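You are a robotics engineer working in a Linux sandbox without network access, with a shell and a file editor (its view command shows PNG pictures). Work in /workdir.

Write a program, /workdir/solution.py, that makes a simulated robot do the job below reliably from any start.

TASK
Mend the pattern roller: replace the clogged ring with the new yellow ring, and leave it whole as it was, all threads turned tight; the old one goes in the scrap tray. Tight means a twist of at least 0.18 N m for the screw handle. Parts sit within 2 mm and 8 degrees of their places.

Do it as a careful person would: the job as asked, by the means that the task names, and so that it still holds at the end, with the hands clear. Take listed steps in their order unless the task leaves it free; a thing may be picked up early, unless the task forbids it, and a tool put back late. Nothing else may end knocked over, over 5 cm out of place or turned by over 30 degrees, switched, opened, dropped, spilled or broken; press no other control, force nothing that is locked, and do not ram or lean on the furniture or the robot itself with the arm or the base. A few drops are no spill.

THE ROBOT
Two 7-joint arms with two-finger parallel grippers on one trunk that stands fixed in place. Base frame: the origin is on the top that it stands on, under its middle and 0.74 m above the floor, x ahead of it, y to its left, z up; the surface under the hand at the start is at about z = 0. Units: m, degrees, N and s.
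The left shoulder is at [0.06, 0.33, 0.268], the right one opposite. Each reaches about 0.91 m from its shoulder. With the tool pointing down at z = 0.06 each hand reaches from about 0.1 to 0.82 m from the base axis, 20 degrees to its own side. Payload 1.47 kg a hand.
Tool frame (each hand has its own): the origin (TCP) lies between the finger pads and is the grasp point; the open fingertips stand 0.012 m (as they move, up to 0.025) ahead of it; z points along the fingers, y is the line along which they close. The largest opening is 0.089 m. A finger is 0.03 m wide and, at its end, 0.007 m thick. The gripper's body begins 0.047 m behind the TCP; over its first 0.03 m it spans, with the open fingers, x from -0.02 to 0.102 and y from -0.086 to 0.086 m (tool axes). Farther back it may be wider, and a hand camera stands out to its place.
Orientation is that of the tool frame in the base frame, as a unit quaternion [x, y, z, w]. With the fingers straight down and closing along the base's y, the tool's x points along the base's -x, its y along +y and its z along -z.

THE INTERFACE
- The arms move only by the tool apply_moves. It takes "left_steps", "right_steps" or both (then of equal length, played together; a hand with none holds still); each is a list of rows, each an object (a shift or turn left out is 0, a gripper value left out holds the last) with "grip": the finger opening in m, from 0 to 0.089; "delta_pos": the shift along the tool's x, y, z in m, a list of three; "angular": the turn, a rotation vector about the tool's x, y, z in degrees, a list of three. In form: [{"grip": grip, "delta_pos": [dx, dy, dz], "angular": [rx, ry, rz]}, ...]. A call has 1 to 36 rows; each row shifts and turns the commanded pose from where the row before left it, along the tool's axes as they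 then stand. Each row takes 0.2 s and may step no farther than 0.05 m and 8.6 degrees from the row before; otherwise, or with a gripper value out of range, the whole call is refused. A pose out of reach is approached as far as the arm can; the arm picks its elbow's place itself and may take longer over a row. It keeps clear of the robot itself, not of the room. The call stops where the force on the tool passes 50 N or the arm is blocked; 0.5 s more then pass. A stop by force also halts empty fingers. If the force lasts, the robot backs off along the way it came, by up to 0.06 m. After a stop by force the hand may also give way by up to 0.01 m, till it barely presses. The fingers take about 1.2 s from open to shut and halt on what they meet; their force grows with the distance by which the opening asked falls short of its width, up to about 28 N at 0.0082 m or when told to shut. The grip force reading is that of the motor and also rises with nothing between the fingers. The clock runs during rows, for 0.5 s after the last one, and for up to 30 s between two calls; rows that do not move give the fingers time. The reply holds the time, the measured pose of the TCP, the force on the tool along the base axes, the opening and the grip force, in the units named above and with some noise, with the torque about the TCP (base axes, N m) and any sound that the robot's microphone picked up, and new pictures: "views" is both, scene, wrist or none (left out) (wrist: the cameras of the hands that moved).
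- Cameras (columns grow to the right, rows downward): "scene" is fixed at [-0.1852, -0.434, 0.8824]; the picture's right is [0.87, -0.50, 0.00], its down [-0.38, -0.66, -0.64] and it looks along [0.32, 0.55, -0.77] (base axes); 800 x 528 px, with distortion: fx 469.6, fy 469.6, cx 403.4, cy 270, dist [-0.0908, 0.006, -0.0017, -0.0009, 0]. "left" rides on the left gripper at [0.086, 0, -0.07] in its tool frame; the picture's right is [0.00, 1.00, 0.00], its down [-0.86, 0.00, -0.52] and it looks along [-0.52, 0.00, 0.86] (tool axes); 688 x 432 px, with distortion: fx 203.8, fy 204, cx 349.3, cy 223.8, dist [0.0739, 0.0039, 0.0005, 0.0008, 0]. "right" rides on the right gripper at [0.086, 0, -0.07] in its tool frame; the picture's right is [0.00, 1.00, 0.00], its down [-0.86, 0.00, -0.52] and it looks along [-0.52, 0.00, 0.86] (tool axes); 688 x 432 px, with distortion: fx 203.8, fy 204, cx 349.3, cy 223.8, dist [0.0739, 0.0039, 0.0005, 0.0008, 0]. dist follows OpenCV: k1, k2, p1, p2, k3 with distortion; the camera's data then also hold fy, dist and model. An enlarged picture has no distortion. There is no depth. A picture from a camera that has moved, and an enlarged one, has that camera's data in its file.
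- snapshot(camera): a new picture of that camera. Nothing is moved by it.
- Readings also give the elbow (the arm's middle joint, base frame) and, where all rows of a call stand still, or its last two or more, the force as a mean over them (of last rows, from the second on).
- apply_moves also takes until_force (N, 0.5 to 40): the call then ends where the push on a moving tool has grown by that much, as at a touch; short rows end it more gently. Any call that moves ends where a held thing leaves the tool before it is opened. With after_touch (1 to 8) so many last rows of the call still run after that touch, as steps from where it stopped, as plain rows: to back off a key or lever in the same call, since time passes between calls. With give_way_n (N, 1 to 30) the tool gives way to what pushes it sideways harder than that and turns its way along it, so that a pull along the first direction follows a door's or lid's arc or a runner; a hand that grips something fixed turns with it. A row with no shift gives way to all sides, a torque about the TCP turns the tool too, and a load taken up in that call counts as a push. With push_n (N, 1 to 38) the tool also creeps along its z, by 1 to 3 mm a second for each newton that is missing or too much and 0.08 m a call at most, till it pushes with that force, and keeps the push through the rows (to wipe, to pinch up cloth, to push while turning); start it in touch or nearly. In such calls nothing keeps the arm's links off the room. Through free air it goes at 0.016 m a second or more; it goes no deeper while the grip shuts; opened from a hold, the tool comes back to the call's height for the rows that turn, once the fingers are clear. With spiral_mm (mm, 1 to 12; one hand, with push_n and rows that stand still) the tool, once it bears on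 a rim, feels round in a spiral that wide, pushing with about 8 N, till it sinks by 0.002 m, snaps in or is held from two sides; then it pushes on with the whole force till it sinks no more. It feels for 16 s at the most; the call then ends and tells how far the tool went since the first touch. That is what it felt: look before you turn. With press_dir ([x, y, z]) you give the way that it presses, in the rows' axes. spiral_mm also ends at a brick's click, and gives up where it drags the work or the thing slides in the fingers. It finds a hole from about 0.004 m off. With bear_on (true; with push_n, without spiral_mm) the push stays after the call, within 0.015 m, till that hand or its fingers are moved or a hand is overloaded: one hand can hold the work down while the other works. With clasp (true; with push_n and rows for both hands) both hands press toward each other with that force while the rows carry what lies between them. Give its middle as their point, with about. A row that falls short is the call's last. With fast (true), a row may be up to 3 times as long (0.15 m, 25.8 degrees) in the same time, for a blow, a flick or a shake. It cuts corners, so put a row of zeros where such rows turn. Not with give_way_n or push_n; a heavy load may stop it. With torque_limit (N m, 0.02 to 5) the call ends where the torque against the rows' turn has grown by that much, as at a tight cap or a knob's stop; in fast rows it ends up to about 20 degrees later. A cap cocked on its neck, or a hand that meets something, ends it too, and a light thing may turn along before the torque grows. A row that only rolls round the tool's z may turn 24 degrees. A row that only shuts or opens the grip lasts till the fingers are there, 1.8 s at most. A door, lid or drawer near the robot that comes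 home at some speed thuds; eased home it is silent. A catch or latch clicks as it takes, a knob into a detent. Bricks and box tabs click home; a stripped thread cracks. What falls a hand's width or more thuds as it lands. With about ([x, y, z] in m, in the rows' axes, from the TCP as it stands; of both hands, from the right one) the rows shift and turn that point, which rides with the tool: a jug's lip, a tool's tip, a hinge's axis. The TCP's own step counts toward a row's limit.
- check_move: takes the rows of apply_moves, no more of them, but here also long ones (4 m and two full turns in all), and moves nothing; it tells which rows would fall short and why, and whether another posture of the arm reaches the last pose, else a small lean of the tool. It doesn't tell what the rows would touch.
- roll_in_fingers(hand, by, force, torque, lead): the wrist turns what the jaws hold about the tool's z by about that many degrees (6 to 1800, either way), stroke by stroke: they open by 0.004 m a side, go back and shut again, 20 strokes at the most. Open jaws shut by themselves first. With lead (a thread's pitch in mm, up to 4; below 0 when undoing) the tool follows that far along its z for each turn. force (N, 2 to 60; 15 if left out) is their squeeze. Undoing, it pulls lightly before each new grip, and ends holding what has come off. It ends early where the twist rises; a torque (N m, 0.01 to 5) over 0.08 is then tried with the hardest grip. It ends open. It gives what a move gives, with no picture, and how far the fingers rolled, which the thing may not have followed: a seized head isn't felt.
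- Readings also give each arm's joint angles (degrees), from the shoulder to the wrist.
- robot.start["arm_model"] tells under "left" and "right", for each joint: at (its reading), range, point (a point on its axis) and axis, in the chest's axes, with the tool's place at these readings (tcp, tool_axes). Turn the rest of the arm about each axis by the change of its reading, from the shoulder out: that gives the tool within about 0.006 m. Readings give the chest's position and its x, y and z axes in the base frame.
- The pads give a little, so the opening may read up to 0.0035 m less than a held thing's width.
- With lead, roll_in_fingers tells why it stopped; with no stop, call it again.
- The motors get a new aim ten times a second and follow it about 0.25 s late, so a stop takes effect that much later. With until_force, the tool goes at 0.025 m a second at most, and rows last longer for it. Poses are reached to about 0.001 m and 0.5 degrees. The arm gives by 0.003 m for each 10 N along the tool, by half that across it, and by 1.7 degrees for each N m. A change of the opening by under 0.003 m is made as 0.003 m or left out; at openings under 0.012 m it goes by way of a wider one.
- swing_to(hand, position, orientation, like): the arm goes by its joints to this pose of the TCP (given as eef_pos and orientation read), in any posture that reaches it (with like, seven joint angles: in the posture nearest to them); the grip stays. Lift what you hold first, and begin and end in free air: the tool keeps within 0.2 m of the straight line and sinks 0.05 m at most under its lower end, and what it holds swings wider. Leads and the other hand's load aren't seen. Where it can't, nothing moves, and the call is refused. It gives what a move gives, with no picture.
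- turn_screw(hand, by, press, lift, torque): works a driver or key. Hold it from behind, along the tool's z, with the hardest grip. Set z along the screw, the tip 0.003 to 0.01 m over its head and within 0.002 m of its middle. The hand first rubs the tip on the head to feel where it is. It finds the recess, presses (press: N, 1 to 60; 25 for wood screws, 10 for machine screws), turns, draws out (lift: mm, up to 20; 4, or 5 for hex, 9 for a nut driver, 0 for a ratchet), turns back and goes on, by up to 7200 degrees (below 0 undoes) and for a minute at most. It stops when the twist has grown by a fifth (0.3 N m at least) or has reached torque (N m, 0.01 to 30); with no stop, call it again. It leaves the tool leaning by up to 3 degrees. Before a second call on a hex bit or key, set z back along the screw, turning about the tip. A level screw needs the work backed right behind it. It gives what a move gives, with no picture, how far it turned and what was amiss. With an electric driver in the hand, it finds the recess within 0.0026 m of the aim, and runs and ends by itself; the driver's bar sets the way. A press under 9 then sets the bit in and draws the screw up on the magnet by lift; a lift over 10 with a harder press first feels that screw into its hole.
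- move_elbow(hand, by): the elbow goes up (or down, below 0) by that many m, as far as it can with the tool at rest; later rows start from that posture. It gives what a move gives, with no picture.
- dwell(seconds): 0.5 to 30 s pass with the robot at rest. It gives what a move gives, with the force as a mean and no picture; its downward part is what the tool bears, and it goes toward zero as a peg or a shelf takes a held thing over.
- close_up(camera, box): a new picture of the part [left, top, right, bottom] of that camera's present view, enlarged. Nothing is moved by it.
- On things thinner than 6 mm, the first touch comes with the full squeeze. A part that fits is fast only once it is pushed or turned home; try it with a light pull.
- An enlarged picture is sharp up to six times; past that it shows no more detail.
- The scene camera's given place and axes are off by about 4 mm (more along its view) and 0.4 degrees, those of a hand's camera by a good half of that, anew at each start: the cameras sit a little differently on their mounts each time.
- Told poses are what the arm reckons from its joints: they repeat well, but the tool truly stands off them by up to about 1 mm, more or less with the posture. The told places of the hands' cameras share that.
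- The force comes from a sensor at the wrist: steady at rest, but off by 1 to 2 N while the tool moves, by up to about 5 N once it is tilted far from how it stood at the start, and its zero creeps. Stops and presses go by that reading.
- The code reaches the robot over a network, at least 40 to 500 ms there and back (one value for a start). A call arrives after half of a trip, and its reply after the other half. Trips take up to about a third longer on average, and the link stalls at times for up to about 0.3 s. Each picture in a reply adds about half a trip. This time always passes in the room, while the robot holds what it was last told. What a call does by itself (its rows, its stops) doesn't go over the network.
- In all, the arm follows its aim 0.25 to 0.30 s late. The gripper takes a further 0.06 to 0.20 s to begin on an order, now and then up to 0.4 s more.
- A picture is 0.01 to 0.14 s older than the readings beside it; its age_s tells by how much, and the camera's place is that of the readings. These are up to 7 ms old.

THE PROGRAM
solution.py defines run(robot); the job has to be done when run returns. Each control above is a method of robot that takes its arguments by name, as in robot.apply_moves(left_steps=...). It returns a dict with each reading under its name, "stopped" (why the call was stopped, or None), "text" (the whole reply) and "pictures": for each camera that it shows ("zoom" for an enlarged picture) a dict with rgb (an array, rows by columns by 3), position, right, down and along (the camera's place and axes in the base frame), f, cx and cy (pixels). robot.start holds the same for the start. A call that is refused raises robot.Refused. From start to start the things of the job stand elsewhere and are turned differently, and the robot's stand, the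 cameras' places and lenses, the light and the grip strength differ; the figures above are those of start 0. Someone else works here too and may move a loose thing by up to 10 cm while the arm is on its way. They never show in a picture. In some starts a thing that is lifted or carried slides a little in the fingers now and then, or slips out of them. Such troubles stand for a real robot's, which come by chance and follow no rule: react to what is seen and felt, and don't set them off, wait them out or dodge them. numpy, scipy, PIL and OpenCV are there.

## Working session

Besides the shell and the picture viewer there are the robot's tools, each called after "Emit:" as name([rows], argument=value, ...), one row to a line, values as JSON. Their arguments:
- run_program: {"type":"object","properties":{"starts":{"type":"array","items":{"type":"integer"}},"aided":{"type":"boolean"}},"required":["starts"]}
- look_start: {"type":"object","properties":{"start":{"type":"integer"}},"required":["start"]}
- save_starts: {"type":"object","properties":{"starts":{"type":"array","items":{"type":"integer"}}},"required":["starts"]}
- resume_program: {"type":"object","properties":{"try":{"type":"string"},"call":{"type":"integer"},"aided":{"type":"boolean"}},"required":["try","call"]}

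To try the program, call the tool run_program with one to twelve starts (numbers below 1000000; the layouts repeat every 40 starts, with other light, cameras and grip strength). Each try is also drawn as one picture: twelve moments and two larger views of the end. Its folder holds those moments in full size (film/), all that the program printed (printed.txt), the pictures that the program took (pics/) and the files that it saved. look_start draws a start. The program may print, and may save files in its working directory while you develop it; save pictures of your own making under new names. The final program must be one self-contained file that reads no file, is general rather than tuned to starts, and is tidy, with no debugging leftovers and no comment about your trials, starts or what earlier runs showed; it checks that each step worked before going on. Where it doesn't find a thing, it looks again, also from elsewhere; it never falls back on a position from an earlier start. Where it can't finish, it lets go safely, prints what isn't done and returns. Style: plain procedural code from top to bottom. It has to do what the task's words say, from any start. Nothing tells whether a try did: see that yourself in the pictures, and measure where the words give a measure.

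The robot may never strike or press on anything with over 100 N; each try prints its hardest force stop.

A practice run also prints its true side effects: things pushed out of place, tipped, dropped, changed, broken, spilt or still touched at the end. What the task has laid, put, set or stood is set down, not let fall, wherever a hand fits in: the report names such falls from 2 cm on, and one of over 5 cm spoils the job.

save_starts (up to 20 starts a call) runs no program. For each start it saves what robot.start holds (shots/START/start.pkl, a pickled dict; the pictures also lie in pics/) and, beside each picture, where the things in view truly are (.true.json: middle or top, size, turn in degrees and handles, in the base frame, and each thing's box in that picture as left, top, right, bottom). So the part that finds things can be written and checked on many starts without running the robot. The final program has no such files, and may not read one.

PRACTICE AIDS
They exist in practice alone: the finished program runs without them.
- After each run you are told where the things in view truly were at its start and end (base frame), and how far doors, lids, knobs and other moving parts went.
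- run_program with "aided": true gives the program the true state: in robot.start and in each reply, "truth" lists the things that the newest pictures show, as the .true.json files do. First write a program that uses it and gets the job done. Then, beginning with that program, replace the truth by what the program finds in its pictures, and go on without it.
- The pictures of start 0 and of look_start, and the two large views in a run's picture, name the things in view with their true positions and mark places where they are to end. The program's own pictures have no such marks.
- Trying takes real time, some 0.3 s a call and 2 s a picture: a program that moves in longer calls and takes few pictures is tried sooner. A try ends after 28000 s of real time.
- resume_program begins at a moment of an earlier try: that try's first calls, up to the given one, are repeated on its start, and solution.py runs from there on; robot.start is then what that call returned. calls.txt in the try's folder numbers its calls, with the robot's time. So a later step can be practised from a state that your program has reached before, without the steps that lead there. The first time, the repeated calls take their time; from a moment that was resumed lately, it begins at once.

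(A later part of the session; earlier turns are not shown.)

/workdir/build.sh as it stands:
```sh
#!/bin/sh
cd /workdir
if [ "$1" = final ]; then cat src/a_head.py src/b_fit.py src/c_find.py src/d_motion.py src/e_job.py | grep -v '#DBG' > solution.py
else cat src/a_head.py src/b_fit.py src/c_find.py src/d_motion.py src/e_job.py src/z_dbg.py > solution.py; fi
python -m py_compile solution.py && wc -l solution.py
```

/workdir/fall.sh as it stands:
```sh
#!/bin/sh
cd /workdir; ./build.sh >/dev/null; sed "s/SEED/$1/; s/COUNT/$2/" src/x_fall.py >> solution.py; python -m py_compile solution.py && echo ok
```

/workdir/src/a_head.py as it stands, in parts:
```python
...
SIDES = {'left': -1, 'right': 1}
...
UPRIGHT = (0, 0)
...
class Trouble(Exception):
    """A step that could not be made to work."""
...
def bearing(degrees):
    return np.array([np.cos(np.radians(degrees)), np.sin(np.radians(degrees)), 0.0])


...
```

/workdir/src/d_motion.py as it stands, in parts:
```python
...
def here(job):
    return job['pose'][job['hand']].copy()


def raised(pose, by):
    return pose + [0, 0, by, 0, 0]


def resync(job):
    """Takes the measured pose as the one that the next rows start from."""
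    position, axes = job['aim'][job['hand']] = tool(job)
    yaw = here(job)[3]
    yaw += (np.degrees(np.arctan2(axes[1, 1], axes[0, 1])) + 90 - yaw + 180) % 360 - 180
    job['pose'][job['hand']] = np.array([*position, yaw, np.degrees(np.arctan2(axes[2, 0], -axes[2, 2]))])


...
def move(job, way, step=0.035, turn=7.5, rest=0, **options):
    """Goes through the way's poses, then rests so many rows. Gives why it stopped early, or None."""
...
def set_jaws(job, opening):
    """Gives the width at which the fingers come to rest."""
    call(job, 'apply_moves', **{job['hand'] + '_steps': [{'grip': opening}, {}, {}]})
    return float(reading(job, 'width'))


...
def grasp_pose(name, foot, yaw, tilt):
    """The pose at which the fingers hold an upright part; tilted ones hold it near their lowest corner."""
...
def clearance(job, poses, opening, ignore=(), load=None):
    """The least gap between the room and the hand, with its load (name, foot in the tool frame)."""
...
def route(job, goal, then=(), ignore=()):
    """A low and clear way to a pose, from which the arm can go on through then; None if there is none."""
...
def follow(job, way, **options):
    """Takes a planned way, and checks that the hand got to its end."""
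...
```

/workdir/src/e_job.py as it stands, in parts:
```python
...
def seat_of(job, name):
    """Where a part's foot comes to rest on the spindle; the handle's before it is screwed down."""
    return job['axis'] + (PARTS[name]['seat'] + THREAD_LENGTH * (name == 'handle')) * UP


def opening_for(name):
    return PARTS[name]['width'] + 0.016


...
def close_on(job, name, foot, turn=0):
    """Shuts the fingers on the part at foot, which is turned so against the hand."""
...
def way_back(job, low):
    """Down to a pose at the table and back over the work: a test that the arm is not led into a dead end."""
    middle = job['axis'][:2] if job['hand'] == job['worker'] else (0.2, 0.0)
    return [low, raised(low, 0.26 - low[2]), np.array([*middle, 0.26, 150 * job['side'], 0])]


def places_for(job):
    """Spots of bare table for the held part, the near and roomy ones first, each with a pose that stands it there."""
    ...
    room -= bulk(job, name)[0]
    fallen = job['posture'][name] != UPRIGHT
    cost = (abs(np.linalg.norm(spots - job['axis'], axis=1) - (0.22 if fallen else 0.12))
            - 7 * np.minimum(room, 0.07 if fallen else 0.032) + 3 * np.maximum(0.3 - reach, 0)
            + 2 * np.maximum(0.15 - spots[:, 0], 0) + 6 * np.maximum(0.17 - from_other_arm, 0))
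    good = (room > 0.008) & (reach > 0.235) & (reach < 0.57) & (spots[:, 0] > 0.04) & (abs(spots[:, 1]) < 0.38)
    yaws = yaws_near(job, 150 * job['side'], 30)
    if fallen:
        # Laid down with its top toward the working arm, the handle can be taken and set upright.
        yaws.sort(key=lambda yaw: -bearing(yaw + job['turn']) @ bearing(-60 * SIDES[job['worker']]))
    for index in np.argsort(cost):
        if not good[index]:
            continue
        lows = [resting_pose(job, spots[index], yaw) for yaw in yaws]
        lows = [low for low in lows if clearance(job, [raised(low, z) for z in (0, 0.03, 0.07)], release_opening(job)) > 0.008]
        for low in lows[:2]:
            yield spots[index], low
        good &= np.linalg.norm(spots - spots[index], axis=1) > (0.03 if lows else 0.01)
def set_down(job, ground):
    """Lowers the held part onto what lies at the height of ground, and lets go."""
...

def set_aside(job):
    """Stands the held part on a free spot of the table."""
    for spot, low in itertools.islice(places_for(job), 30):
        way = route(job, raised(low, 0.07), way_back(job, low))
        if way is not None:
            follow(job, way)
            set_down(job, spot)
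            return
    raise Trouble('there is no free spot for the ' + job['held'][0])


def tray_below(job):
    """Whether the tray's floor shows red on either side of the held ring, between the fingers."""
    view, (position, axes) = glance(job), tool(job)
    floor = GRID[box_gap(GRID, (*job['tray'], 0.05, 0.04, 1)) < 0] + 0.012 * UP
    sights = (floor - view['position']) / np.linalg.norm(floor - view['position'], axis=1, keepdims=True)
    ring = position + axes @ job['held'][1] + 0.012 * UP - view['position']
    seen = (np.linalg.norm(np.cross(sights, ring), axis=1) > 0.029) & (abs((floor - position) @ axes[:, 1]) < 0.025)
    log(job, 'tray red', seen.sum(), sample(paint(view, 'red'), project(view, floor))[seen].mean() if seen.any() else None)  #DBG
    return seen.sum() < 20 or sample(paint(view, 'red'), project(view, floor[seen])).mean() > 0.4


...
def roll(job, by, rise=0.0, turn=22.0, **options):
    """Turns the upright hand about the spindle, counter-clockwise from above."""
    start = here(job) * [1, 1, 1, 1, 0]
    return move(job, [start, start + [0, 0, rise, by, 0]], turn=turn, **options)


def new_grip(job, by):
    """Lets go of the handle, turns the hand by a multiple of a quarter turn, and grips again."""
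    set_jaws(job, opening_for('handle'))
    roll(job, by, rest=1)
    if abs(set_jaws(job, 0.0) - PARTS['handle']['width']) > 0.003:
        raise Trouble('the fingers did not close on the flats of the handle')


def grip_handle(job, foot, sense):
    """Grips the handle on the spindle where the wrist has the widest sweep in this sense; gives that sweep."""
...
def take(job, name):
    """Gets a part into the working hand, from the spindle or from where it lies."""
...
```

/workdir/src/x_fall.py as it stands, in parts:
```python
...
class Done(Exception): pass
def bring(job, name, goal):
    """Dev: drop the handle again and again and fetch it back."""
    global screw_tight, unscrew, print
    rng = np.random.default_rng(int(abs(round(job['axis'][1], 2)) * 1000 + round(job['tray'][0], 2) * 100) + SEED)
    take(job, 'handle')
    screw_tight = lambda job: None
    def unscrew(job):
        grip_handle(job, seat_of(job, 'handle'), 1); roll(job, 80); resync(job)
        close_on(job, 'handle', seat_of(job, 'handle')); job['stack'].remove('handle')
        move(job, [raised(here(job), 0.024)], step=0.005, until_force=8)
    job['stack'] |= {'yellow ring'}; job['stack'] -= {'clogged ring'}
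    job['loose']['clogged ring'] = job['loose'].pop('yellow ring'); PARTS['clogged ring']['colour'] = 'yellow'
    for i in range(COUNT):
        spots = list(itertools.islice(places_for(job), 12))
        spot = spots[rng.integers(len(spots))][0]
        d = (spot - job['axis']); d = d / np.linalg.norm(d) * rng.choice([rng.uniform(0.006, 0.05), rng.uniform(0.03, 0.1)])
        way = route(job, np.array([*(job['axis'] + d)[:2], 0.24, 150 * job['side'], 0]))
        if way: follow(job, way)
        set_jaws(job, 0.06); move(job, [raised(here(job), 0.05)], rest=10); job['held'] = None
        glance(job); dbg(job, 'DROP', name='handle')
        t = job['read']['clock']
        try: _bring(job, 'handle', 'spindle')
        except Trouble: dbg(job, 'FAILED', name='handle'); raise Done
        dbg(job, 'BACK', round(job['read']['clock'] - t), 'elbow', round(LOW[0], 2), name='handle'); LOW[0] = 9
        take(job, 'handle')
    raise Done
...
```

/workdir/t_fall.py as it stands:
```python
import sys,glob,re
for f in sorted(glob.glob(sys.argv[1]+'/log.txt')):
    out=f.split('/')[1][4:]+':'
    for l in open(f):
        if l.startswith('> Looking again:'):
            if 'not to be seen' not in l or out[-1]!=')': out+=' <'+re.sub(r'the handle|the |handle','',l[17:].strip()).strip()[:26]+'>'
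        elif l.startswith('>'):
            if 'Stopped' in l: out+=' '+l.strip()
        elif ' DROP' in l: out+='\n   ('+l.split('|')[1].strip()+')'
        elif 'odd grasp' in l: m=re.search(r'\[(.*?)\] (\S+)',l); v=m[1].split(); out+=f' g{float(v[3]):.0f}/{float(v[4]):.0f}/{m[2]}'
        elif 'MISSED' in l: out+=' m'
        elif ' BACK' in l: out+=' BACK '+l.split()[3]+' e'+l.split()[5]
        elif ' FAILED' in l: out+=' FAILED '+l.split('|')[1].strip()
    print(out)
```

Emit:
run_program(starts=[16,3,29,5,10,17], aided=true)

```text
start 16: the program ran to its end; ended at 666 s after 331 calls; force stops 0; side effects: pr handle was dropped, not set down; picture: runs/034_start16/film.png
truly, at the start (base frame, m): green ring middle [0.13, 0.14, 0.071], turned -90.0 degrees; yellow ring middle [0.162, 0.0, 0.009], turned 121.0 degrees; blue ring middle [0.13, 0.14, 0.125], turned -90.0 degrees; red ring middle [0.13, 0.14, 0.152], turned -90.0 degrees; screw handle middle [0.13, 0.14, 0.188], turned -90.0 degrees; clogged ring middle [0.13, 0.14, 0.098], turned -90.0 degrees; scrap top [0.08, -0.16, 0.004], turned -90.0 degrees; pattern roller leaflet middle [0.37, 0.068, 0.133], turned -96.0 degrees
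truly, at the end (base frame, m): green ring middle [0.13, 0.141, 0.071], turned -92.0 degrees; yellow ring middle [0.162, 0.0, 0.009], turned 121.0 degrees; blue ring middle [0.13, 0.141, 0.125], turned -92.0 degrees; red ring middle [0.13, 0.141, 0.152], turned -98.0 degrees; screw handle middle [0.13, 0.14, 0.195], turned 2.0 degrees; clogged ring middle [0.13, 0.141, 0.098], turned -92.0 degrees; scrap top [0.08, -0.16, 0.004], turned -90.0 degrees; pattern roller leaflet middle [0.37, 0.068, 0.133], turned -96.0 degrees; oblong tile middle [0.15, 0.77, 0.006], turned -55.0 degrees; round tile middle [0.07, 0.77, 0.006], turned -90.0 degrees; arched tile middle [0.15, 0.7, 0.006], turned -110.0 degrees; jumbo hangtag middle [0.125, 0.92, 0.017], turned -90.0 degrees; square tile middle [0.07, 0.7, 0.006], turned -65.0 degrees; oval tile middle [0.07, 0.63, 0.006], turned -120.0 degrees; hangtag leaflet middle [0.439, 0.92, 0.133], turned -90.0 degrees; scrap tray middle [0.08, -0.16, 0.011], turned -90.0 degrees

start 3: the program ran to its end; ended at 827 s after 375 calls; force stops 0; side effects: pr red is still touched; picture: runs/034_start3/film.png
truly, at the start (base frame, m): green ring middle [0.08, 0.09, 0.071], turned -90.0 degrees; yellow ring middle [0.149, -0.03, 0.009], turned -127.0 degrees; blue ring middle [0.08, 0.09, 0.125], turned -90.0 degrees; red ring middle [0.08, 0.09, 0.152], turned -90.0 degrees; screw handle middle [0.08, 0.09, 0.188], turned -90.0 degrees; clogged ring middle [0.08, 0.09, 0.098], turned -90.0 degrees; scrap top [0.081, -0.144, 0.004], turned 99.0 degrees; pattern roller leaflet middle [0.321, 0.026, 0.133], turned -83.0 degrees
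truly, at the end (base frame, m): green ring middle [0.08, 0.09, 0.071], turned -88.0 degrees; spacer middle [0.08, 0.09, 0.084], turned -88.0 degrees; yellow ring middle [0.149, -0.031, 0.009], turned -126.0 degrees; spacer middle [0.08, 0.09, 0.111], turned -88.0 degrees; blue ring middle [0.08, 0.09, 0.125], turned -88.0 degrees; spacer middle [0.08, 0.09, 0.138], turned -88.0 degrees; red ring middle [0.08, 0.09, 0.152], turned -88.0 degrees; screw handle middle [0.076, 0.001, 0.015], turned -111.0 degrees; clogged ring middle [0.08, 0.09, 0.098], turned -88.0 degrees; scrap top [0.081, -0.144, 0.004], turned 99.0 degrees; roller spindle middle [0.08, 0.09, 0.091], turned -88.0 degrees; scrap tray middle [0.081, -0.144, 0.011], turned 99.0 degrees; pattern roller leaflet middle [0.321, 0.026, 0.133], turned -83.0 degrees; jumbo hangtag middle [0.075, 0.87, 0.017], turned -90.0 degrees; oblong tile middle [0.1, 0.72, 0.006], turned -55.0 degrees; hangtag leaflet middle [0.389, 0.87, 0.133], turned -90.0 degrees

start 29: the program ran to its end; ended at 573 s after 358 calls; force stops 0; side effects: none; picture: runs/034_start29/film.png
truly, at the start (base frame, m): green ring middle [0.13, 0.04, 0.071], turned -90.0 degrees; yellow ring middle [0.233, -0.01, 0.009], turned -53.0 degrees; blue ring middle [0.13, 0.04, 0.125], turned -90.0 degrees; red ring middle [0.13, 0.04, 0.152], turned -90.0 degrees; screw handle middle [0.13, 0.04, 0.188], turned -90.0 degrees; clogged ring middle [0.13, 0.04, 0.098], turned -90.0 degrees; scrap top [0.153, -0.172, 0.004], turned 46.0 degrees; pattern roller leaflet middle [0.405, 0.111, 0.133], turned -85.0 degrees; roller spindle middle [0.13, 0.04, 0.091], turned -90.0 degrees
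truly, at the end (base frame, m): green ring middle [0.129, 0.04, 0.071], turned -102.0 degrees; yellow ring middle [0.233, -0.01, 0.009], turned -53.0 degrees; blue ring middle [0.129, 0.04, 0.125], turned -102.0 degrees; red ring middle [0.129, 0.04, 0.152], turned -104.0 degrees; screw handle middle [0.13, 0.04, 0.195], turned 141.0 degrees; clogged ring middle [0.129, 0.04, 0.098], turned -102.0 degrees; scrap top [0.153, -0.172, 0.004], turned 46.0 degrees; roller spindle middle [0.13, 0.04, 0.091], turned -87.0 degrees; pattern roller leaflet middle [0.405, 0.111, 0.133], turned -85.0 degrees; jumbo hangtag middle [0.125, 0.82, 0.017], turned -90.0 degrees; scrap tray middle [0.153, -0.172, 0.011], turned 46.0 degrees; oblong tile middle [0.15, 0.67, 0.006], turned -55.0 degrees; round tile middle [0.07, 0.67, 0.006], turned -90.0 degrees; hangtag leaflet middle [0.439, 0.82, 0.133], turned -90.0 degrees; arched tile middle [0.15, 0.6, 0.006], turned -110.0 degrees; square tile middle [0.07, 0.6, 0.006], turned -65.0 degrees

start 5: the program ran to its end; ended at 1141 s after 607 calls; force stops 0; side effects: pr core tipped; pr core was pushed out of place; pr red is still touched; picture: runs/034_start5/film.png
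truly, at the start (base frame, m): green ring middle [0.07, -0.14, 0.071], turned 90.0 degrees; yellow ring middle [0.15, -0.034, 0.009], turned -21.0 degrees; blue ring middle [0.07, -0.14, 0.125], turned 90.0 degrees; red ring middle [0.07, -0.14, 0.152], turned 90.0 degrees; screw handle middle [0.07, -0.14, 0.188], turned 90.0 degrees; clogged ring middle [0.07, -0.14, 0.098], turned 90.0 degrees; scrap top [0.12, 0.16, 0.004], turned 90.0 degrees
truly, at the end (base frame, m): green ring middle [0.133, -0.112, 0.024], turned -164.0 degrees; spacer middle [0.138, -0.125, 0.022], turned -164.0 degrees; yellow ring middle [0.149, -0.033, 0.009], turned -20.0 degrees; spacer middle [0.146, -0.152, 0.022], turned -163.0 degrees; blue ring middle [0.15, -0.166, 0.023], turned -165.0 degrees; spacer middle [0.155, -0.18, 0.022], turned -163.0 degrees; red ring middle [0.159, -0.193, 0.024], turned 19.0 degrees; screw handle middle [0.17, -0.229, 0.023], turned 18.0 degrees; clogged ring middle [0.142, -0.139, 0.024], turned -162.0 degrees; scrap top [0.12, 0.16, 0.004], turned 90.0 degrees; roller spindle middle [0.139, -0.129, 0.023], turned -162.0 degrees; round tile middle [0.13, -0.77, 0.006], turned 90.0 degrees; scrap tray middle [0.12, 0.16, 0.011], turned 90.0 degrees; oblong tile middle [0.05, -0.77, 0.006], turned 125.0 degrees; square tile middle [0.13, -0.7, 0.006], turned 115.0 degrees; jumbo hangtag middle [0.075, -0.92, 0.017], turned 90.0 degrees

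start 10: the program ran to its end; ended at 1016 s after 541 calls; force stops 0; side effects: none; picture: runs/034_start10/film.png
truly, at the start (base frame, m): yellow ring middle [0.184, -0.015, 0.009], turned 117.0 degrees; spacer middle [0.08, 0.09, 0.111], turned -90.0 degrees; blue ring middle [0.08, 0.09, 0.125], turned -90.0 degrees; spacer middle [0.08, 0.09, 0.138], turned -90.0 degrees; red ring middle [0.08, 0.09, 0.152], turned -90.0 degrees; screw handle middle [0.08, 0.09, 0.188], turned -90.0 degrees; clogged ring middle [0.08, 0.09, 0.098], turned -90.0 degrees; scrap top [0.136, -0.119, 0.004], turned 180.0 degrees; pattern roller leaflet middle [0.378, 0.077, 0.133], turned -89.0 degrees
truly, at the end (base frame, m): yellow ring middle [0.184, -0.015, 0.009], turned 117.0 degrees; spacer middle [0.081, 0.09, 0.111], turned -92.0 degrees; blue ring middle [0.081, 0.09, 0.125], turned -92.0 degrees; spacer middle [0.081, 0.09, 0.138], turned -92.0 degrees; red ring middle [0.081, 0.09, 0.152], turned -92.0 degrees; screw handle middle [0.277, 0.164, 0.032], turned 76.0 degrees; clogged ring middle [0.081, 0.09, 0.098], turned -92.0 degrees; scrap top [0.136, -0.119, 0.004], turned 180.0 degrees; pattern roller leaflet middle [0.379, 0.077, 0.133], turned -89.0 degrees; roller spindle middle [0.08, 0.09, 0.091], turned -90.0 degrees; scrap tray middle [0.136, -0.119, 0.011], turned 180.0 degrees; jumbo hangtag middle [0.075, 0.87, 0.017], turned -90.0 degrees; oblong tile middle [0.1, 0.72, 0.006], turned -55.0 degrees; hangtag leaflet middle [0.389, 0.87, 0.133], turned -90.0 degrees; round tile middle [0.02, 0.72, 0.006], turned -90.0 degrees; arched tile middle [0.1, 0.65, 0.006], turned -110.0 degrees

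start 17: the program ran to its end; ended at 1411 s after 665 calls; force stops 0; side effects: pr core was pushed out of place; pr handle was dropped, not set down; picture: runs/034_start17/film.png
truly, at the start (base frame, m): green ring middle [0.13, 0.14, 0.071], turned -90.0 degrees; yellow ring middle [0.125, 0.017, 0.009], turned 62.0 degrees; blue ring middle [0.13, 0.14, 0.125], turned -90.0 degrees; red ring middle [0.13, 0.14, 0.152], turned -90.0 degrees; screw handle middle [0.13, 0.14, 0.188], turned -90.0 degrees; clogged ring middle [0.13, 0.14, 0.098], turned -90.0 degrees; scrap top [0.08, -0.16, 0.004], turned -90.0 degrees; pattern roller leaflet middle [0.376, 0.108, 0.133], turned -90.0 degrees; roller spindle middle [0.13, 0.14, 0.091], turned -90.0 degrees
truly, at the end (base frame, m): green ring middle [0.133, 0.129, 0.099], turned -92.0 degrees; yellow ring middle [0.125, 0.017, 0.009], turned 62.0 degrees; blue ring middle [0.135, 0.118, 0.151], turned -92.0 degrees; red ring middle [0.137, 0.113, 0.178], turned -93.0 degrees; screw handle middle [0.263, 0.073, 0.015], turned -99.0 degrees; clogged ring middle [0.134, 0.123, 0.125], turned -92.0 degrees; scrap top [0.08, -0.16, 0.004], turned -90.0 degrees; pattern roller leaflet middle [0.379, 0.108, 0.133], turned -90.0 degrees; roller spindle middle [0.134, 0.125, 0.118], turned -90.0 degrees; back cover middle [0.13, -0.75, 0.045], turned -90.0 degrees; yellow page middle [0.17, -0.615, 0.018], turned -90.0 degrees; journal leaflet middle [0.439, -0.75, 0.133], turned -90.0 degrees; spacer strip middle [0.005, -0.625, 0.017], turned -90.0 degrees
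```

```bash
cd /workdir; python t_fall.py 'runs/034_*' | cut -c1-400
```

```text
start10:
   ([0.246, 0.126, 0.015] y84.0 t97) g174/0/None <has to be laid where it ca> g120/0/-97 m m BACK 217 e0.38
   ([0.277, 0.164, 0.032] y76.0 t37) <neither hand can get at> <neither hand can get at> <neither hand can get at> <neither hand can get at> <neither hand can get at> <neither hand can get at> <neither hand can get at> g174/-20/0 <is no longer where it was> FAILED [0.277, 0.164, 0.032] y76.0 t37
start16:
   ([0.202, 0.179, 0.027] y60.0 t0) BACK 95 e0.43
   ([0.215, 0.1, 0.027] y-165.0 t0) BACK 88 e0.43
   ([0.195, 0.175, 0.027] y79.0 t0) g34/-20/0 BACK 105 e0.44 > Stopped: the fingers did not close on the handle
start17:
   ([0.209, 0.012, 0.015] y-30.0 t97) g60/0/None <has to be laid where it ca> g120/0/-97 BACK 213 e0.25
   ([0.185, 0.058, 0.027] y-28.0 t0) BACK 93 e0.43
   ([0.231, 0.063, 0.015] y-94.0 t97) g176/0/-97 BACK 125 e0.34
   ([0.263, 0.073, 0.015] y-99.0 t97) <neither hand can get at> <neither hand can get at> <neither hand can get at> <neither hand can get at> <neither hand can get at> <neither hand can get at> <neither hand can get at> <neither hand can get at> FAILED [0.263, 0.073, 0.015] y-99.0 t97
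start29:
   ([0.221, 0.134, 0.015] y109.0 t97) g108/40/-97 BACK 97 e0.33
   ([0.133, 0.061, 0.22] y135.0 t7) BACK 44 e0.34
   ([0.157, 0.063, 0.22] y150.0 t11) BACK 105 e0.36 > Stopped: the fingers did not close on the handle
start3:
   ([0.076, 0.001, 0.015] y-111.0 t97) <neither hand can get at> <neither hand can get at> <neither hand can get at> <neither hand can get at> <neither hand can get at> <neither hand can get at> <neither hand can get at> g-0/-20/None <arm did not get through (s> FAILED [0.076, 0.001, 0.015] y-111.0 t97
start5:
   ([0.252, -0.071, 0.016] y26.0 t94) g-50/0/None <has to be laid where it ca> g-121/40/-97 BACK 195 e0.38
   ([0.304, -0.101, 0.022] y-69.0 t90) g21/0/-95 <something is in way of> <slipped out of fingers> g-162/40/None <fingers did not get round> g18/0/None <fingers did not get round> g18/0/None <fingers did not get round> g18/0/None <fingers did not get round> g18/0/None <fingers did not get round> g18/0/None <fingers did not get round> FAILED [0.17, -0.229, 0.023] y18.0 t90
```

```bash
cd /workdir; python - <<'E'
p='src/x_fall.py'; s=open(p).read()
old=s[s.index("    def unscrew(job):"):s.index("    job['stack'] |=")]
new='''    def unscrew(job):
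        span = grip_handle(job, seat_of(job, 'handle'), 1); roll(job, span)
        for _ in range(round(400 / span)): new_grip(job, -span); roll(job, span)
        set_jaws(job, 0.04); resync(job); job['held'] = None
        close_on(job, 'handle', seat_of(job, 'handle'), 90); job['stack'].remove('handle'); job['turn'] = 0
        move(job, [raised(here(job), 0.024)], step=0.003, until_force=8)
'''
s=s.replace(old,new); open(p,'w').write(s)
E
./fall.sh 1 5
```

```text
ok
```

Emit:
run_program(starts=[1,7,12,25,31,38], aided=true)

```text
start 1: the program ran to its end; ended at 639 s after 356 calls; force stops 0; side effects: pr core tipped; pr core was pushed out of place; picture: runs/035_start1/film.png
truly, at the start (base frame, m): green ring middle [0.13, 0.14, 0.071], turned -90.0 degrees; yellow ring middle [0.232, 0.086, 0.009], turned 98.0 degrees; spacer middle [0.13, 0.14, 0.111], turned -90.0 degrees; blue ring middle [0.13, 0.14, 0.125], turned -90.0 degrees; spacer middle [0.13, 0.14, 0.138], turned -90.0 degrees; red ring middle [0.13, 0.14, 0.152], turned -90.0 degrees; screw handle middle [0.13, 0.14, 0.188], turned -90.0 degrees; clogged ring middle [0.13, 0.14, 0.098], turned -90.0 degrees; scrap top [0.08, -0.16, 0.004], turned -90.0 degrees; pattern roller leaflet middle [0.415, 0.185, 0.133], turned -102.0 degrees; triangular tile middle [0.152, 0.631, 0.006], turned -70.0 degrees; arched tile middle [0.15, 0.7, 0.006], turned -110.0 degrees; roller spindle middle [0.13, 0.14, 0.091], turned -90.0 degrees; oval tile middle [0.07, 0.63, 0.006], turned -120.0 degrees
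truly, at the end (base frame, m): green ring middle [0.154, 0.234, 0.023], turned -120.0 degrees; spacer middle [0.166, 0.228, 0.023], turned -120.0 degrees; yellow ring middle [0.232, 0.086, 0.009], turned 98.0 degrees; spacer middle [0.19, 0.214, 0.022], turned -120.0 degrees; blue ring middle [0.201, 0.208, 0.023], turned -120.0 degrees; spacer middle [0.213, 0.201, 0.022], turned -120.0 degrees; red ring middle [0.224, 0.194, 0.023], turned -120.0 degrees; screw handle middle [0.262, 0.172, 0.022], turned -120.0 degrees; clogged ring middle [0.178, 0.221, 0.023], turned -120.0 degrees; scrap top [0.08, -0.16, 0.004], turned -90.0 degrees; pattern roller leaflet middle [0.415, 0.185, 0.133], turned -102.0 degrees; roller spindle middle [0.172, 0.224, 0.023], turned -120.0 degrees; oblong tile middle [0.15, 0.77, 0.006], turned -55.0 degrees; round tile middle [0.07, 0.77, 0.006], turned -90.0 degrees; arched tile middle [0.15, 0.7, 0.006], turned -110.0 degrees; jumbo hangtag middle [0.125, 0.92, 0.017], turned -90.0 degrees

start 7: the program ran to its end; ended at 1116 s after 621 calls; force stops 0; side effects: pr core was pushed out of place; picture: runs/035_start7/film.png
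truly, at the start (base frame, m): green ring middle [0.13, 0.14, 0.071], turned -90.0 degrees; yellow ring middle [0.184, -0.102, 0.009], turned -138.0 degrees; spacer middle [0.13, 0.14, 0.111], turned -90.0 degrees; blue ring middle [0.13, 0.14, 0.125], turned -90.0 degrees; spacer middle [0.13, 0.14, 0.138], turned -90.0 degrees; red ring middle [0.13, 0.14, 0.152], turned -90.0 degrees; screw handle middle [0.13, 0.14, 0.188], turned -90.0 degrees; clogged ring middle [0.13, 0.14, 0.098], turned -90.0 degrees; scrap top [0.08, -0.16, 0.004], turned -90.0 degrees; pattern roller leaflet middle [0.424, 0.135, 0.133], turned -83.0 degrees; roller spindle middle [0.13, 0.14, 0.091], turned -90.0 degrees; triangular tile middle [0.152, 0.631, 0.006], turned -70.0 degrees
truly, at the end (base frame, m): green ring middle [0.142, 0.131, 0.099], turned -97.0 degrees; spacer middle [0.144, 0.13, 0.112], turned -97.0 degrees; yellow ring middle [0.184, -0.102, 0.009], turned -138.0 degrees; spacer middle [0.15, 0.126, 0.138], turned -97.0 degrees; blue ring middle [0.152, 0.124, 0.151], turned -97.0 degrees; spacer middle [0.155, 0.123, 0.164], turned -101.0 degrees; red ring middle [0.158, 0.121, 0.177], turned -101.0 degrees; screw handle middle [0.166, 0.115, 0.219], turned -120.0 degrees; clogged ring middle [0.147, 0.128, 0.125], turned -97.0 degrees; scrap top [0.08, -0.16, 0.004], turned -90.0 degrees; pattern roller leaflet middle [0.426, 0.135, 0.133], turned -84.0 degrees; roller spindle middle [0.146, 0.129, 0.118], turned -91.0 degrees; back cover middle [0.13, -0.75, 0.045], turned -90.0 degrees; yellow page middle [0.17, -0.615, 0.018], turned -90.0 degrees; journal leaflet middle [0.439, -0.75, 0.133], turned -90.0 degrees; spacer strip middle [0.005, -0.625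, 0.017], turned -90.0 degrees

start 12: the program ran to its end; ended at 1392 s after 1081 calls; force stops 0; side effects: pr core was pushed out of place; picture: runs/035_start12/film.png
truly, at the start (base frame, m): green ring middle [0.13, 0.14, 0.071], turned -90.0 degrees; yellow ring middle [0.237, -0.062, 0.009], turned -46.0 degrees; blue ring middle [0.13, 0.14, 0.125], turned -90.0 degrees; red ring middle [0.13, 0.14, 0.152], turned -90.0 degrees; screw handle middle [0.13, 0.14, 0.188], turned -90.0 degrees; clogged ring middle [0.13, 0.14, 0.098], turned -90.0 degrees; scrap top [0.08, -0.16, 0.004], turned -90.0 degrees; pattern roller leaflet middle [0.431, 0.086, 0.133], turned -90.0 degrees
truly, at the end (base frame, m): green ring middle [0.145, 0.132, 0.099], turned -106.0 degrees; yellow ring middle [0.237, -0.062, 0.009], turned -46.0 degrees; blue ring middle [0.159, 0.125, 0.151], turned -106.0 degrees; red ring middle [0.165, 0.122, 0.177], turned -108.0 degrees; screw handle middle [0.175, 0.116, 0.219], turned 154.0 degrees; clogged ring middle [0.152, 0.129, 0.125], turned -106.0 degrees; scrap top [0.08, -0.16, 0.004], turned -90.0 degrees; pattern roller leaflet middle [0.431, 0.086, 0.133], turned -90.0 degrees; roller spindle middle [0.15, 0.13, 0.119], turned -91.0 degrees; back cover middle [0.13, -0.75, 0.045], turned -90.0 degrees; yellow page middle [0.17, -0.615, 0.018], turned -90.0 degrees; journal leaflet middle [0.439, -0.75, 0.133], turned -90.0 degrees; spacer strip middle [0.005, -0.625, 0.017], turned -90.0 degrees

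start 25: the program ran to its end; ended at 1211 s after 698 calls; force stops 0; side effects: pr core tipped; pr core was pushed out of place; picture: runs/035_start25/film.png
truly, at the start (base frame, m): green ring middle [0.18, 0.04, 0.071], turned -90.0 degrees; yellow ring middle [0.274, -0.081, 0.009], turned 13.0 degrees; blue ring middle [0.18, 0.04, 0.125], turned -90.0 degrees; red ring middle [0.18, 0.04, 0.152], turned -90.0 degrees; screw handle middle [0.18, 0.04, 0.188], turned -90.0 degrees; clogged ring middle [0.18, 0.04, 0.098], turned -90.0 degrees; scrap top [0.222, -0.193, 0.004], turned 17.0 degrees; pattern roller leaflet middle [0.49, 0.086, 0.133], turned -87.0 degrees; scrap tray middle [0.222, -0.193, 0.011], turned 17.0 degrees; roller spindle middle [0.18, 0.04, 0.091], turned -90.0 degrees
truly, at the end (base frame, m): green ring middle [0.179, 0.104, 0.045], turned 2.0 degrees; yellow ring middle [0.274, -0.081, 0.009], turned 13.0 degrees; blue ring middle [0.178, 0.156, 0.031], turned 151.0 degrees; red ring middle [0.177, 0.182, 0.025], turned 165.0 degrees; screw handle middle [0.355, 0.264, 0.016], turned 77.0 degrees; clogged ring middle [0.178, 0.13, 0.038], turned 5.0 degrees; scrap top [0.222, -0.193, 0.004], turned 17.0 degrees; roller spindle middle [0.179, 0.117, 0.042], turned 90.0 degrees; pattern roller leaflet middle [0.49, 0.086, 0.133], turned -87.0 degrees; back cover middle [0.18, -0.85, 0.045], turned -90.0 degrees; spacer strip middle [0.055, -0.725, 0.017], turned -90.0 degrees; yellow page middle [0.22, -0.715, 0.018], turned -90.0 degrees; spacer strip middle [0.055, -0.675, 0.017], turned -90.0 degrees; blue page middle [0.22, -0.625, 0.018], turned -90.0 degrees; spacer strip middle [0.055, -0.625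, 0.017], turned -90.0 degrees; spacer strip middle [0.055, -0.575, 0.017], turned -90.0 degrees

start 31: the program ran to its end; ended at 852 s after 468 calls; force stops 0; side effects: none; picture: runs/035_start31/film.png
truly, at the start (base frame, m): green ring middle [0.18, 0.09, 0.071], turned -90.0 degrees; spacer middle [0.18, 0.09, 0.084], turned -90.0 degrees; yellow ring middle [0.23, -0.036, 0.009], turned 21.0 degrees; spacer middle [0.18, 0.09, 0.111], turned -90.0 degrees; blue ring middle [0.18, 0.09, 0.125], turned -90.0 degrees; spacer middle [0.18, 0.09, 0.138], turned -90.0 degrees; red ring middle [0.18, 0.09, 0.152], turned -90.0 degrees; screw handle middle [0.18, 0.09, 0.188], turned -90.0 degrees; clogged ring middle [0.18, 0.09, 0.098], turned -90.0 degrees; scrap top [0.24, -0.157, 0.004], turned 145.0 degrees; pattern roller leaflet middle [0.463, 0.192, 0.133], turned -104.0 degrees
truly, at the end (base frame, m): green ring middle [0.18, 0.09, 0.071], turned -88.0 degrees; spacer middle [0.18, 0.09, 0.084], turned -88.0 degrees; yellow ring middle [0.23, -0.036, 0.009], turned 21.0 degrees; spacer middle [0.18, 0.09, 0.111], turned -88.0 degrees; blue ring middle [0.18, 0.09, 0.125], turned -88.0 degrees; spacer middle [0.18, 0.09, 0.138], turned -88.0 degrees; red ring middle [0.18, 0.09, 0.152], turned -88.0 degrees; screw handle middle [0.393, -0.103, 0.015], turned -90.0 degrees; clogged ring middle [0.18, 0.09, 0.098], turned -88.0 degrees; scrap top [0.24, -0.157, 0.004], turned 145.0 degrees; scrap tray middle [0.24, -0.157, 0.011], turned 145.0 degrees; roller spindle middle [0.18, 0.09, 0.091], turned -88.0 degrees; pattern roller leaflet middle [0.463, 0.192, 0.133], turned -104.0 degrees; jumbo hangtag middle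 [0.175, 0.87, 0.017], turned -90.0 degrees; round tile middle [0.12, 0.72, 0.006], turned -90.0 degrees; oblong tile middle [0.2, 0.72, 0.006], turned -55.0 degrees

start 38: the program ran to its end; ended at 803 s after 438 calls; force stops 0; side effects: pr core tipped; pr core was pushed out of place; pr core is still touched; picture: runs/035_start38/film.png
truly, at the start (base frame, m): green ring middle [0.13, 0.14, 0.071], turned -90.0 degrees; yellow ring middle [0.197, 0.222, 0.009], turned 68.0 degrees; blue ring middle [0.13, 0.14, 0.125], turned -90.0 degrees; red ring middle [0.13, 0.14, 0.152], turned -90.0 degrees; screw handle middle [0.13, 0.14, 0.188], turned -90.0 degrees; clogged ring middle [0.13, 0.14, 0.098], turned -90.0 degrees; scrap top [0.08, -0.16, 0.004], turned -90.0 degrees; pattern roller leaflet middle [0.383, 0.064, 0.133], turned -92.0 degrees; roller spindle middle [0.13, 0.14, 0.091], turned -90.0 degrees
truly, at the end (base frame, m): green ring middle [0.143, 0.003, 0.034], turned -117.0 degrees; spacer middle [0.131, 0.009, 0.032], turned -118.0 degrees; yellow ring middle [0.197, 0.222, 0.009], turned 68.0 degrees; spacer middle [0.108, 0.023, 0.029], turned -113.0 degrees; blue ring middle [0.096, 0.03, 0.027], turned -113.0 degrees; screw handle middle [0.066, -0.068, 0.015], turned 176.0 degrees; clogged ring middle [0.119, 0.016, 0.031], turned -115.0 degrees; scrap top [0.081, -0.162, 0.004], turned -91.0 degrees; roller spindle middle [0.129, 0.011, 0.033], turned -120.0 degrees; scrap tray middle [0.081, -0.162, 0.011], turned -91.0 degrees; pattern roller leaflet middle [0.391, 0.063, 0.133], turned -92.0 degrees; oblong tile middle [0.15, 0.77, 0.006], turned -55.0 degrees; round tile middle [0.07,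 0.77, 0.006], turned -90.0 degrees; arched tile middle [0.15, 0.7, 0.006], turned -110.0 degrees; jumbo hangtag middle [0.125, 0.92, 0.017], turned -90.0 degrees; square tile middle [0.07, 0.7, 0.006], turned -65.0 degrees
```

```bash
cd /workdir; python t_fall.py 'runs/035_*' | cut -c1-260; grep -h "weighs" runs/03[245]_*/log.txt | cut -c1-100 | awk '{print $5}' | tr '\n' ' '; grep -E "threaded|BACK|DROP" runs/035_start{1,7}/log.txt | grep -v '>' | cut -c1-150
```

```text
start1:
   ([0.23, 0.008, 0.015] y93.0 t97) g3/20/-97 <arm did not get through (N> g120/20/-97 <arm did not get through (N> g120/20/-97 BACK 309 e0.35 > Stopped: the arm did not get through (None)
start12:
   ([0.23, 0.083, 0.015] y75.0 t97) g74/0/None <has to be laid where it ca> g30/0/None <has to be laid where it ca> g120/0/-97 BACK 261 e0.32
   ([0.175, 0.117, 0.219] y154.0 t16) <neither hand can get at> <neither hand can get at> <neither hand can get at> <neither hand can get at> <neither hand can get at> <neither hand can get at> g-14/-20/0 <is no longer where it was> <neither hand can get at> F
start25:
   ([0.261, 0.062, 0.027] y60.0 t0) BACK 73 e0.42
   ([0.194, 0.075, 0.221] y-120.0 t12) BACK 71 e0.42
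   ([0.355, 0.264, 0.016] y77.0 t94) <neither hand can get at> <neither hand can get at> <neither hand can get at> <neither hand can get at> <neither hand can get at> <neither hand can get at> <neither hand can get at> <neither hand can get at> FAILED [0.355, 
start31:
   ([0.25, 0.386, 0.015] y5.0 t97) g95/40/None <has to be laid where it ca> g1/40/None <has to be laid where it ca> g-0/40/None <has to be laid where it ca> g0/40/None <has to be laid where it ca> g0/40/None <has to be laid where it ca> g1/40/None <has to be l
start38:
   ([0.155, 0.039, 0.016] y151.0 t94) g65/40/-95 BACK 103 e0.36
   ([0.225, -0.033, 0.024] y-126.0 t89) <neither hand can get at> g-36/-20/None <fingers did not get round> g144/20/None <something is in way of> <something is in way of> <something is in way of> <something is in way of> <something is in way of> <something is 
start7:
   ([0.253, 0.292, 0.015] y79.0 t97) g78/0/None <has to be laid where it ca> g120/40/-97 m m m m BACK 218 e0.39
   ([0.166, 0.115, 0.219] y-120.0 t14) <neither hand can get at> <neither hand can get at> <neither hand can get at> <neither hand can get at> <neither hand can get at> <neither hand can get at> <neither hand can get at> <neither hand can get at> FAILED [0.166
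0.88 0.72 0.72 0.65 0.5 0.82 0.6 0.79 0.83 0.79 0.74 0.77 0.68 0.63 0.61 0.87 0.59 0.55 runs/035_start1/log.txt:256s #124 DROP | [0.23, 0.008, 0.015] y93.0 t97
runs/035_start1/log.txt:530s #307 threaded handle 5.5 [0.75 1.67 4.24] | [0.13, 0.14, 0.195] y-120.0 t0
runs/035_start1/log.txt:565s #326 BACK 309 elbow 0.35 | [0.13, 0.14, 0.195] y-120.0 t0
runs/035_start7/log.txt:231s #124 DROP | [0.253, 0.292, 0.015] y79.0 t97
runs/035_start7/log.txt:367s #211 threaded handle 11.0 [0.36 0.21 1.05] | [0.132, 0.14, 0.201] y-45.0 t1
runs/035_start7/log.txt:380s #221 threaded handle 10.5 [0.16 0.05 0.83] | [0.133, 0.139, 0.201] y-45.0 t0
runs/035_start7/log.txt:392s #231 threaded handle 10.6 [-0.16  0.2  -0.04] | [0.13, 0.142, 0.201] y-45.0 t0
runs/035_start7/log.txt:405s #241 threaded handle 10.5 [ 0.29 -0.03  1.16] | [0.134, 0.14, 0.201] y-45.0 t0
runs/035_start7/log.txt:416s #250 threaded handle 4.8 [-0.09  0.23  0.84] | [0.13, 0.14, 0.195] y-45.0 t0
runs/035_start7/log.txt:448s #261 BACK 218 elbow 0.39 | [0.13, 0.14, 0.195] y-45.0 t0
runs/035_start7/log.txt:501s #289 DROP | [0.166, 0.115, 0.219] y-120.0 t14
```

```bash
cd /workdir; grep -vE "tight|no way|find" runs/035_start1/log.txt | sed -n '/DROP/,$p' | cut -c1-170 | sed -n '4,34p'
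```

```text
256s #124    at 256.5 [  0.135   0.123   0.29  150.      0.   ] None | [0.23, 0.008, 0.015] y93.0 t97
284s #146 measure handle [0.317 0.573 0.312] [230.698   7.745   0.   ] -177 | [0.23, 0.008, 0.015] y93.0 t97
284s #146 FALLEN handle [0.231 0.008 0.   ] -177.15 (0, 97) | [0.23, 0.008, 0.015] y93.0 t97
293s #148 odd grasp handle [ 0.219  0.007  0.03   2.85  20.   ] -97
302s #151 measure handle [0.506] [229.846   7.606   0.   ] -177 | [0.23, 0.008, 0.015] y93.0 t97
345s #188 set down handle 0.1 | [0.274, -0.111, 0.015] y-150.0 t97
> Looking again: the arm did not get through (None)
348s #190    at 348.2 [  0.28   -0.121   0.091 120.192  19.715] None | [0.274, -0.111, 0.015] y-150.0 t97
377s #212 measure handle [0.159 0.622 0.402] [ 274.906 -111.947    0.   ] -60 | [0.274, -0.111, 0.015] y-150.0 t97
377s #212 FALLEN handle [ 0.275 -0.112  0.   ] -60.0 (0, 97) | [0.274, -0.111, 0.015] y-150.0 t97
385s #214 odd grasp handle [  0.281  -0.122   0.03  120.     20.   ] -97
391s #217 measure handle [0.48] [ 274.483 -111.988    0.   ] -60 | [0.274, -0.111, 0.015] y-150.0 t97
428s #244 set down handle 0.2 | [0.27, -0.108, 0.015] y-150.0 t97
> Looking again: the arm did not get through (None)
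431s #246    at 431.2 [  0.278  -0.121   0.091 120.07   20.267] None | [0.27, -0.108, 0.015] y-150.0 t97
477s #272 measure handle [0.177 0.647 0.402] [ 272.402 -108.076    0.   ] -60 | [0.27, -0.108, 0.015] y-150.0 t97
477s #272 FALLEN handle [ 0.272 -0.108  0.   ] -59.7 (0, 97) | [0.27, -0.108, 0.015] y-150.0 t97
485s #274 odd grasp handle [  0.278  -0.118   0.03  120.3    20.   ] -97
491s #277 measure handle [0.531] [ 271.197 -108.768    0.   ] -60 | [0.27, -0.108, 0.015] y-150.0 t97
522s #303 load handle 0.57 [ 0.671  0.325 -0.129] -0.6 ac 0 al 0 nominal [129.104 139.172 189.708] yaw 150.0 | [0.128, 0.14, 0.216] y-120.0 t0
530s #307 threaded handle 5.5 [0.75 1.67 4.24] | [0.13, 0.14, 0.195] y-120.0 t0
565s #326 measure handle [0.442] [132.37  138.925 164.5  ] -31 | [0.13, 0.14, 0.195] y-120.0 t0
565s #326 BACK 309 elbow 0.35 | [0.13, 0.14, 0.195] y-120.0 t0
> BACK 309 elbow 0.35 | [0.13, 0.14, 0.195] y-120.0 t0
> Stopped: the arm did not get through (None)
> Not done: handle to the table
> Not done: red ring to the table
> Not done: upper spacer to the table
> Not done: blue ring to the table
> Not done: lower spacer to the table
> Not done: clogged ring to the tray
```

```bash
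cd /workdir; python - <<'E'
p='src/e_job.py'; s=open(p).read()
old=s[s.index("def set_aside(job):"):s.index("def tray_below")]
new='''def can_be_raised(job, spot, top):
    """Whether the working hand can take a handle that lies on this spot, with its top at this bearing, to set it upright."""
    facing = bearing(top) @ bearing(-60 * SIDES[job['worker']]) > 0.5
    return facing and clearance(job, [grasp_pose('handle', spot, top + 180, 0)], opening_for('handle')) > 0.008


def set_aside(job):
    """Puts the held part on a free spot of the table."""
    places = itertools.islice(places_for(job), 30)
    if job['posture'][job['held'][0]] != UPRIGHT:
        places = sorted(places, key=lambda place: not can_be_raised(job, place[0], place[1][3] + job['turn']))
    for spot, low in places:
        way = route(job, raised(low, 0.07), way_back(job, low))
        if way is not None:
            follow(job, way)
            set_down(job, spot)
            return
    raise Trouble('there is no free spot for the ' + job['held'][0])


'''
s=s.replace(old,new)
s=s.replace("        # Laid down with its top toward the working arm, the handle can be taken and set upright.\n","")
open(p,'w').write(s)
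p='src/x_fall.py'; s=open(p).read()
s=s.replace("LOW[0] = 9\n        take(job, 'handle')","LOW[0] = 9\n        if i < COUNT - 1: take(job, 'handle')")
open(p,'w').write(s)
E
./fall.sh 1 1
```

```text
ok
```

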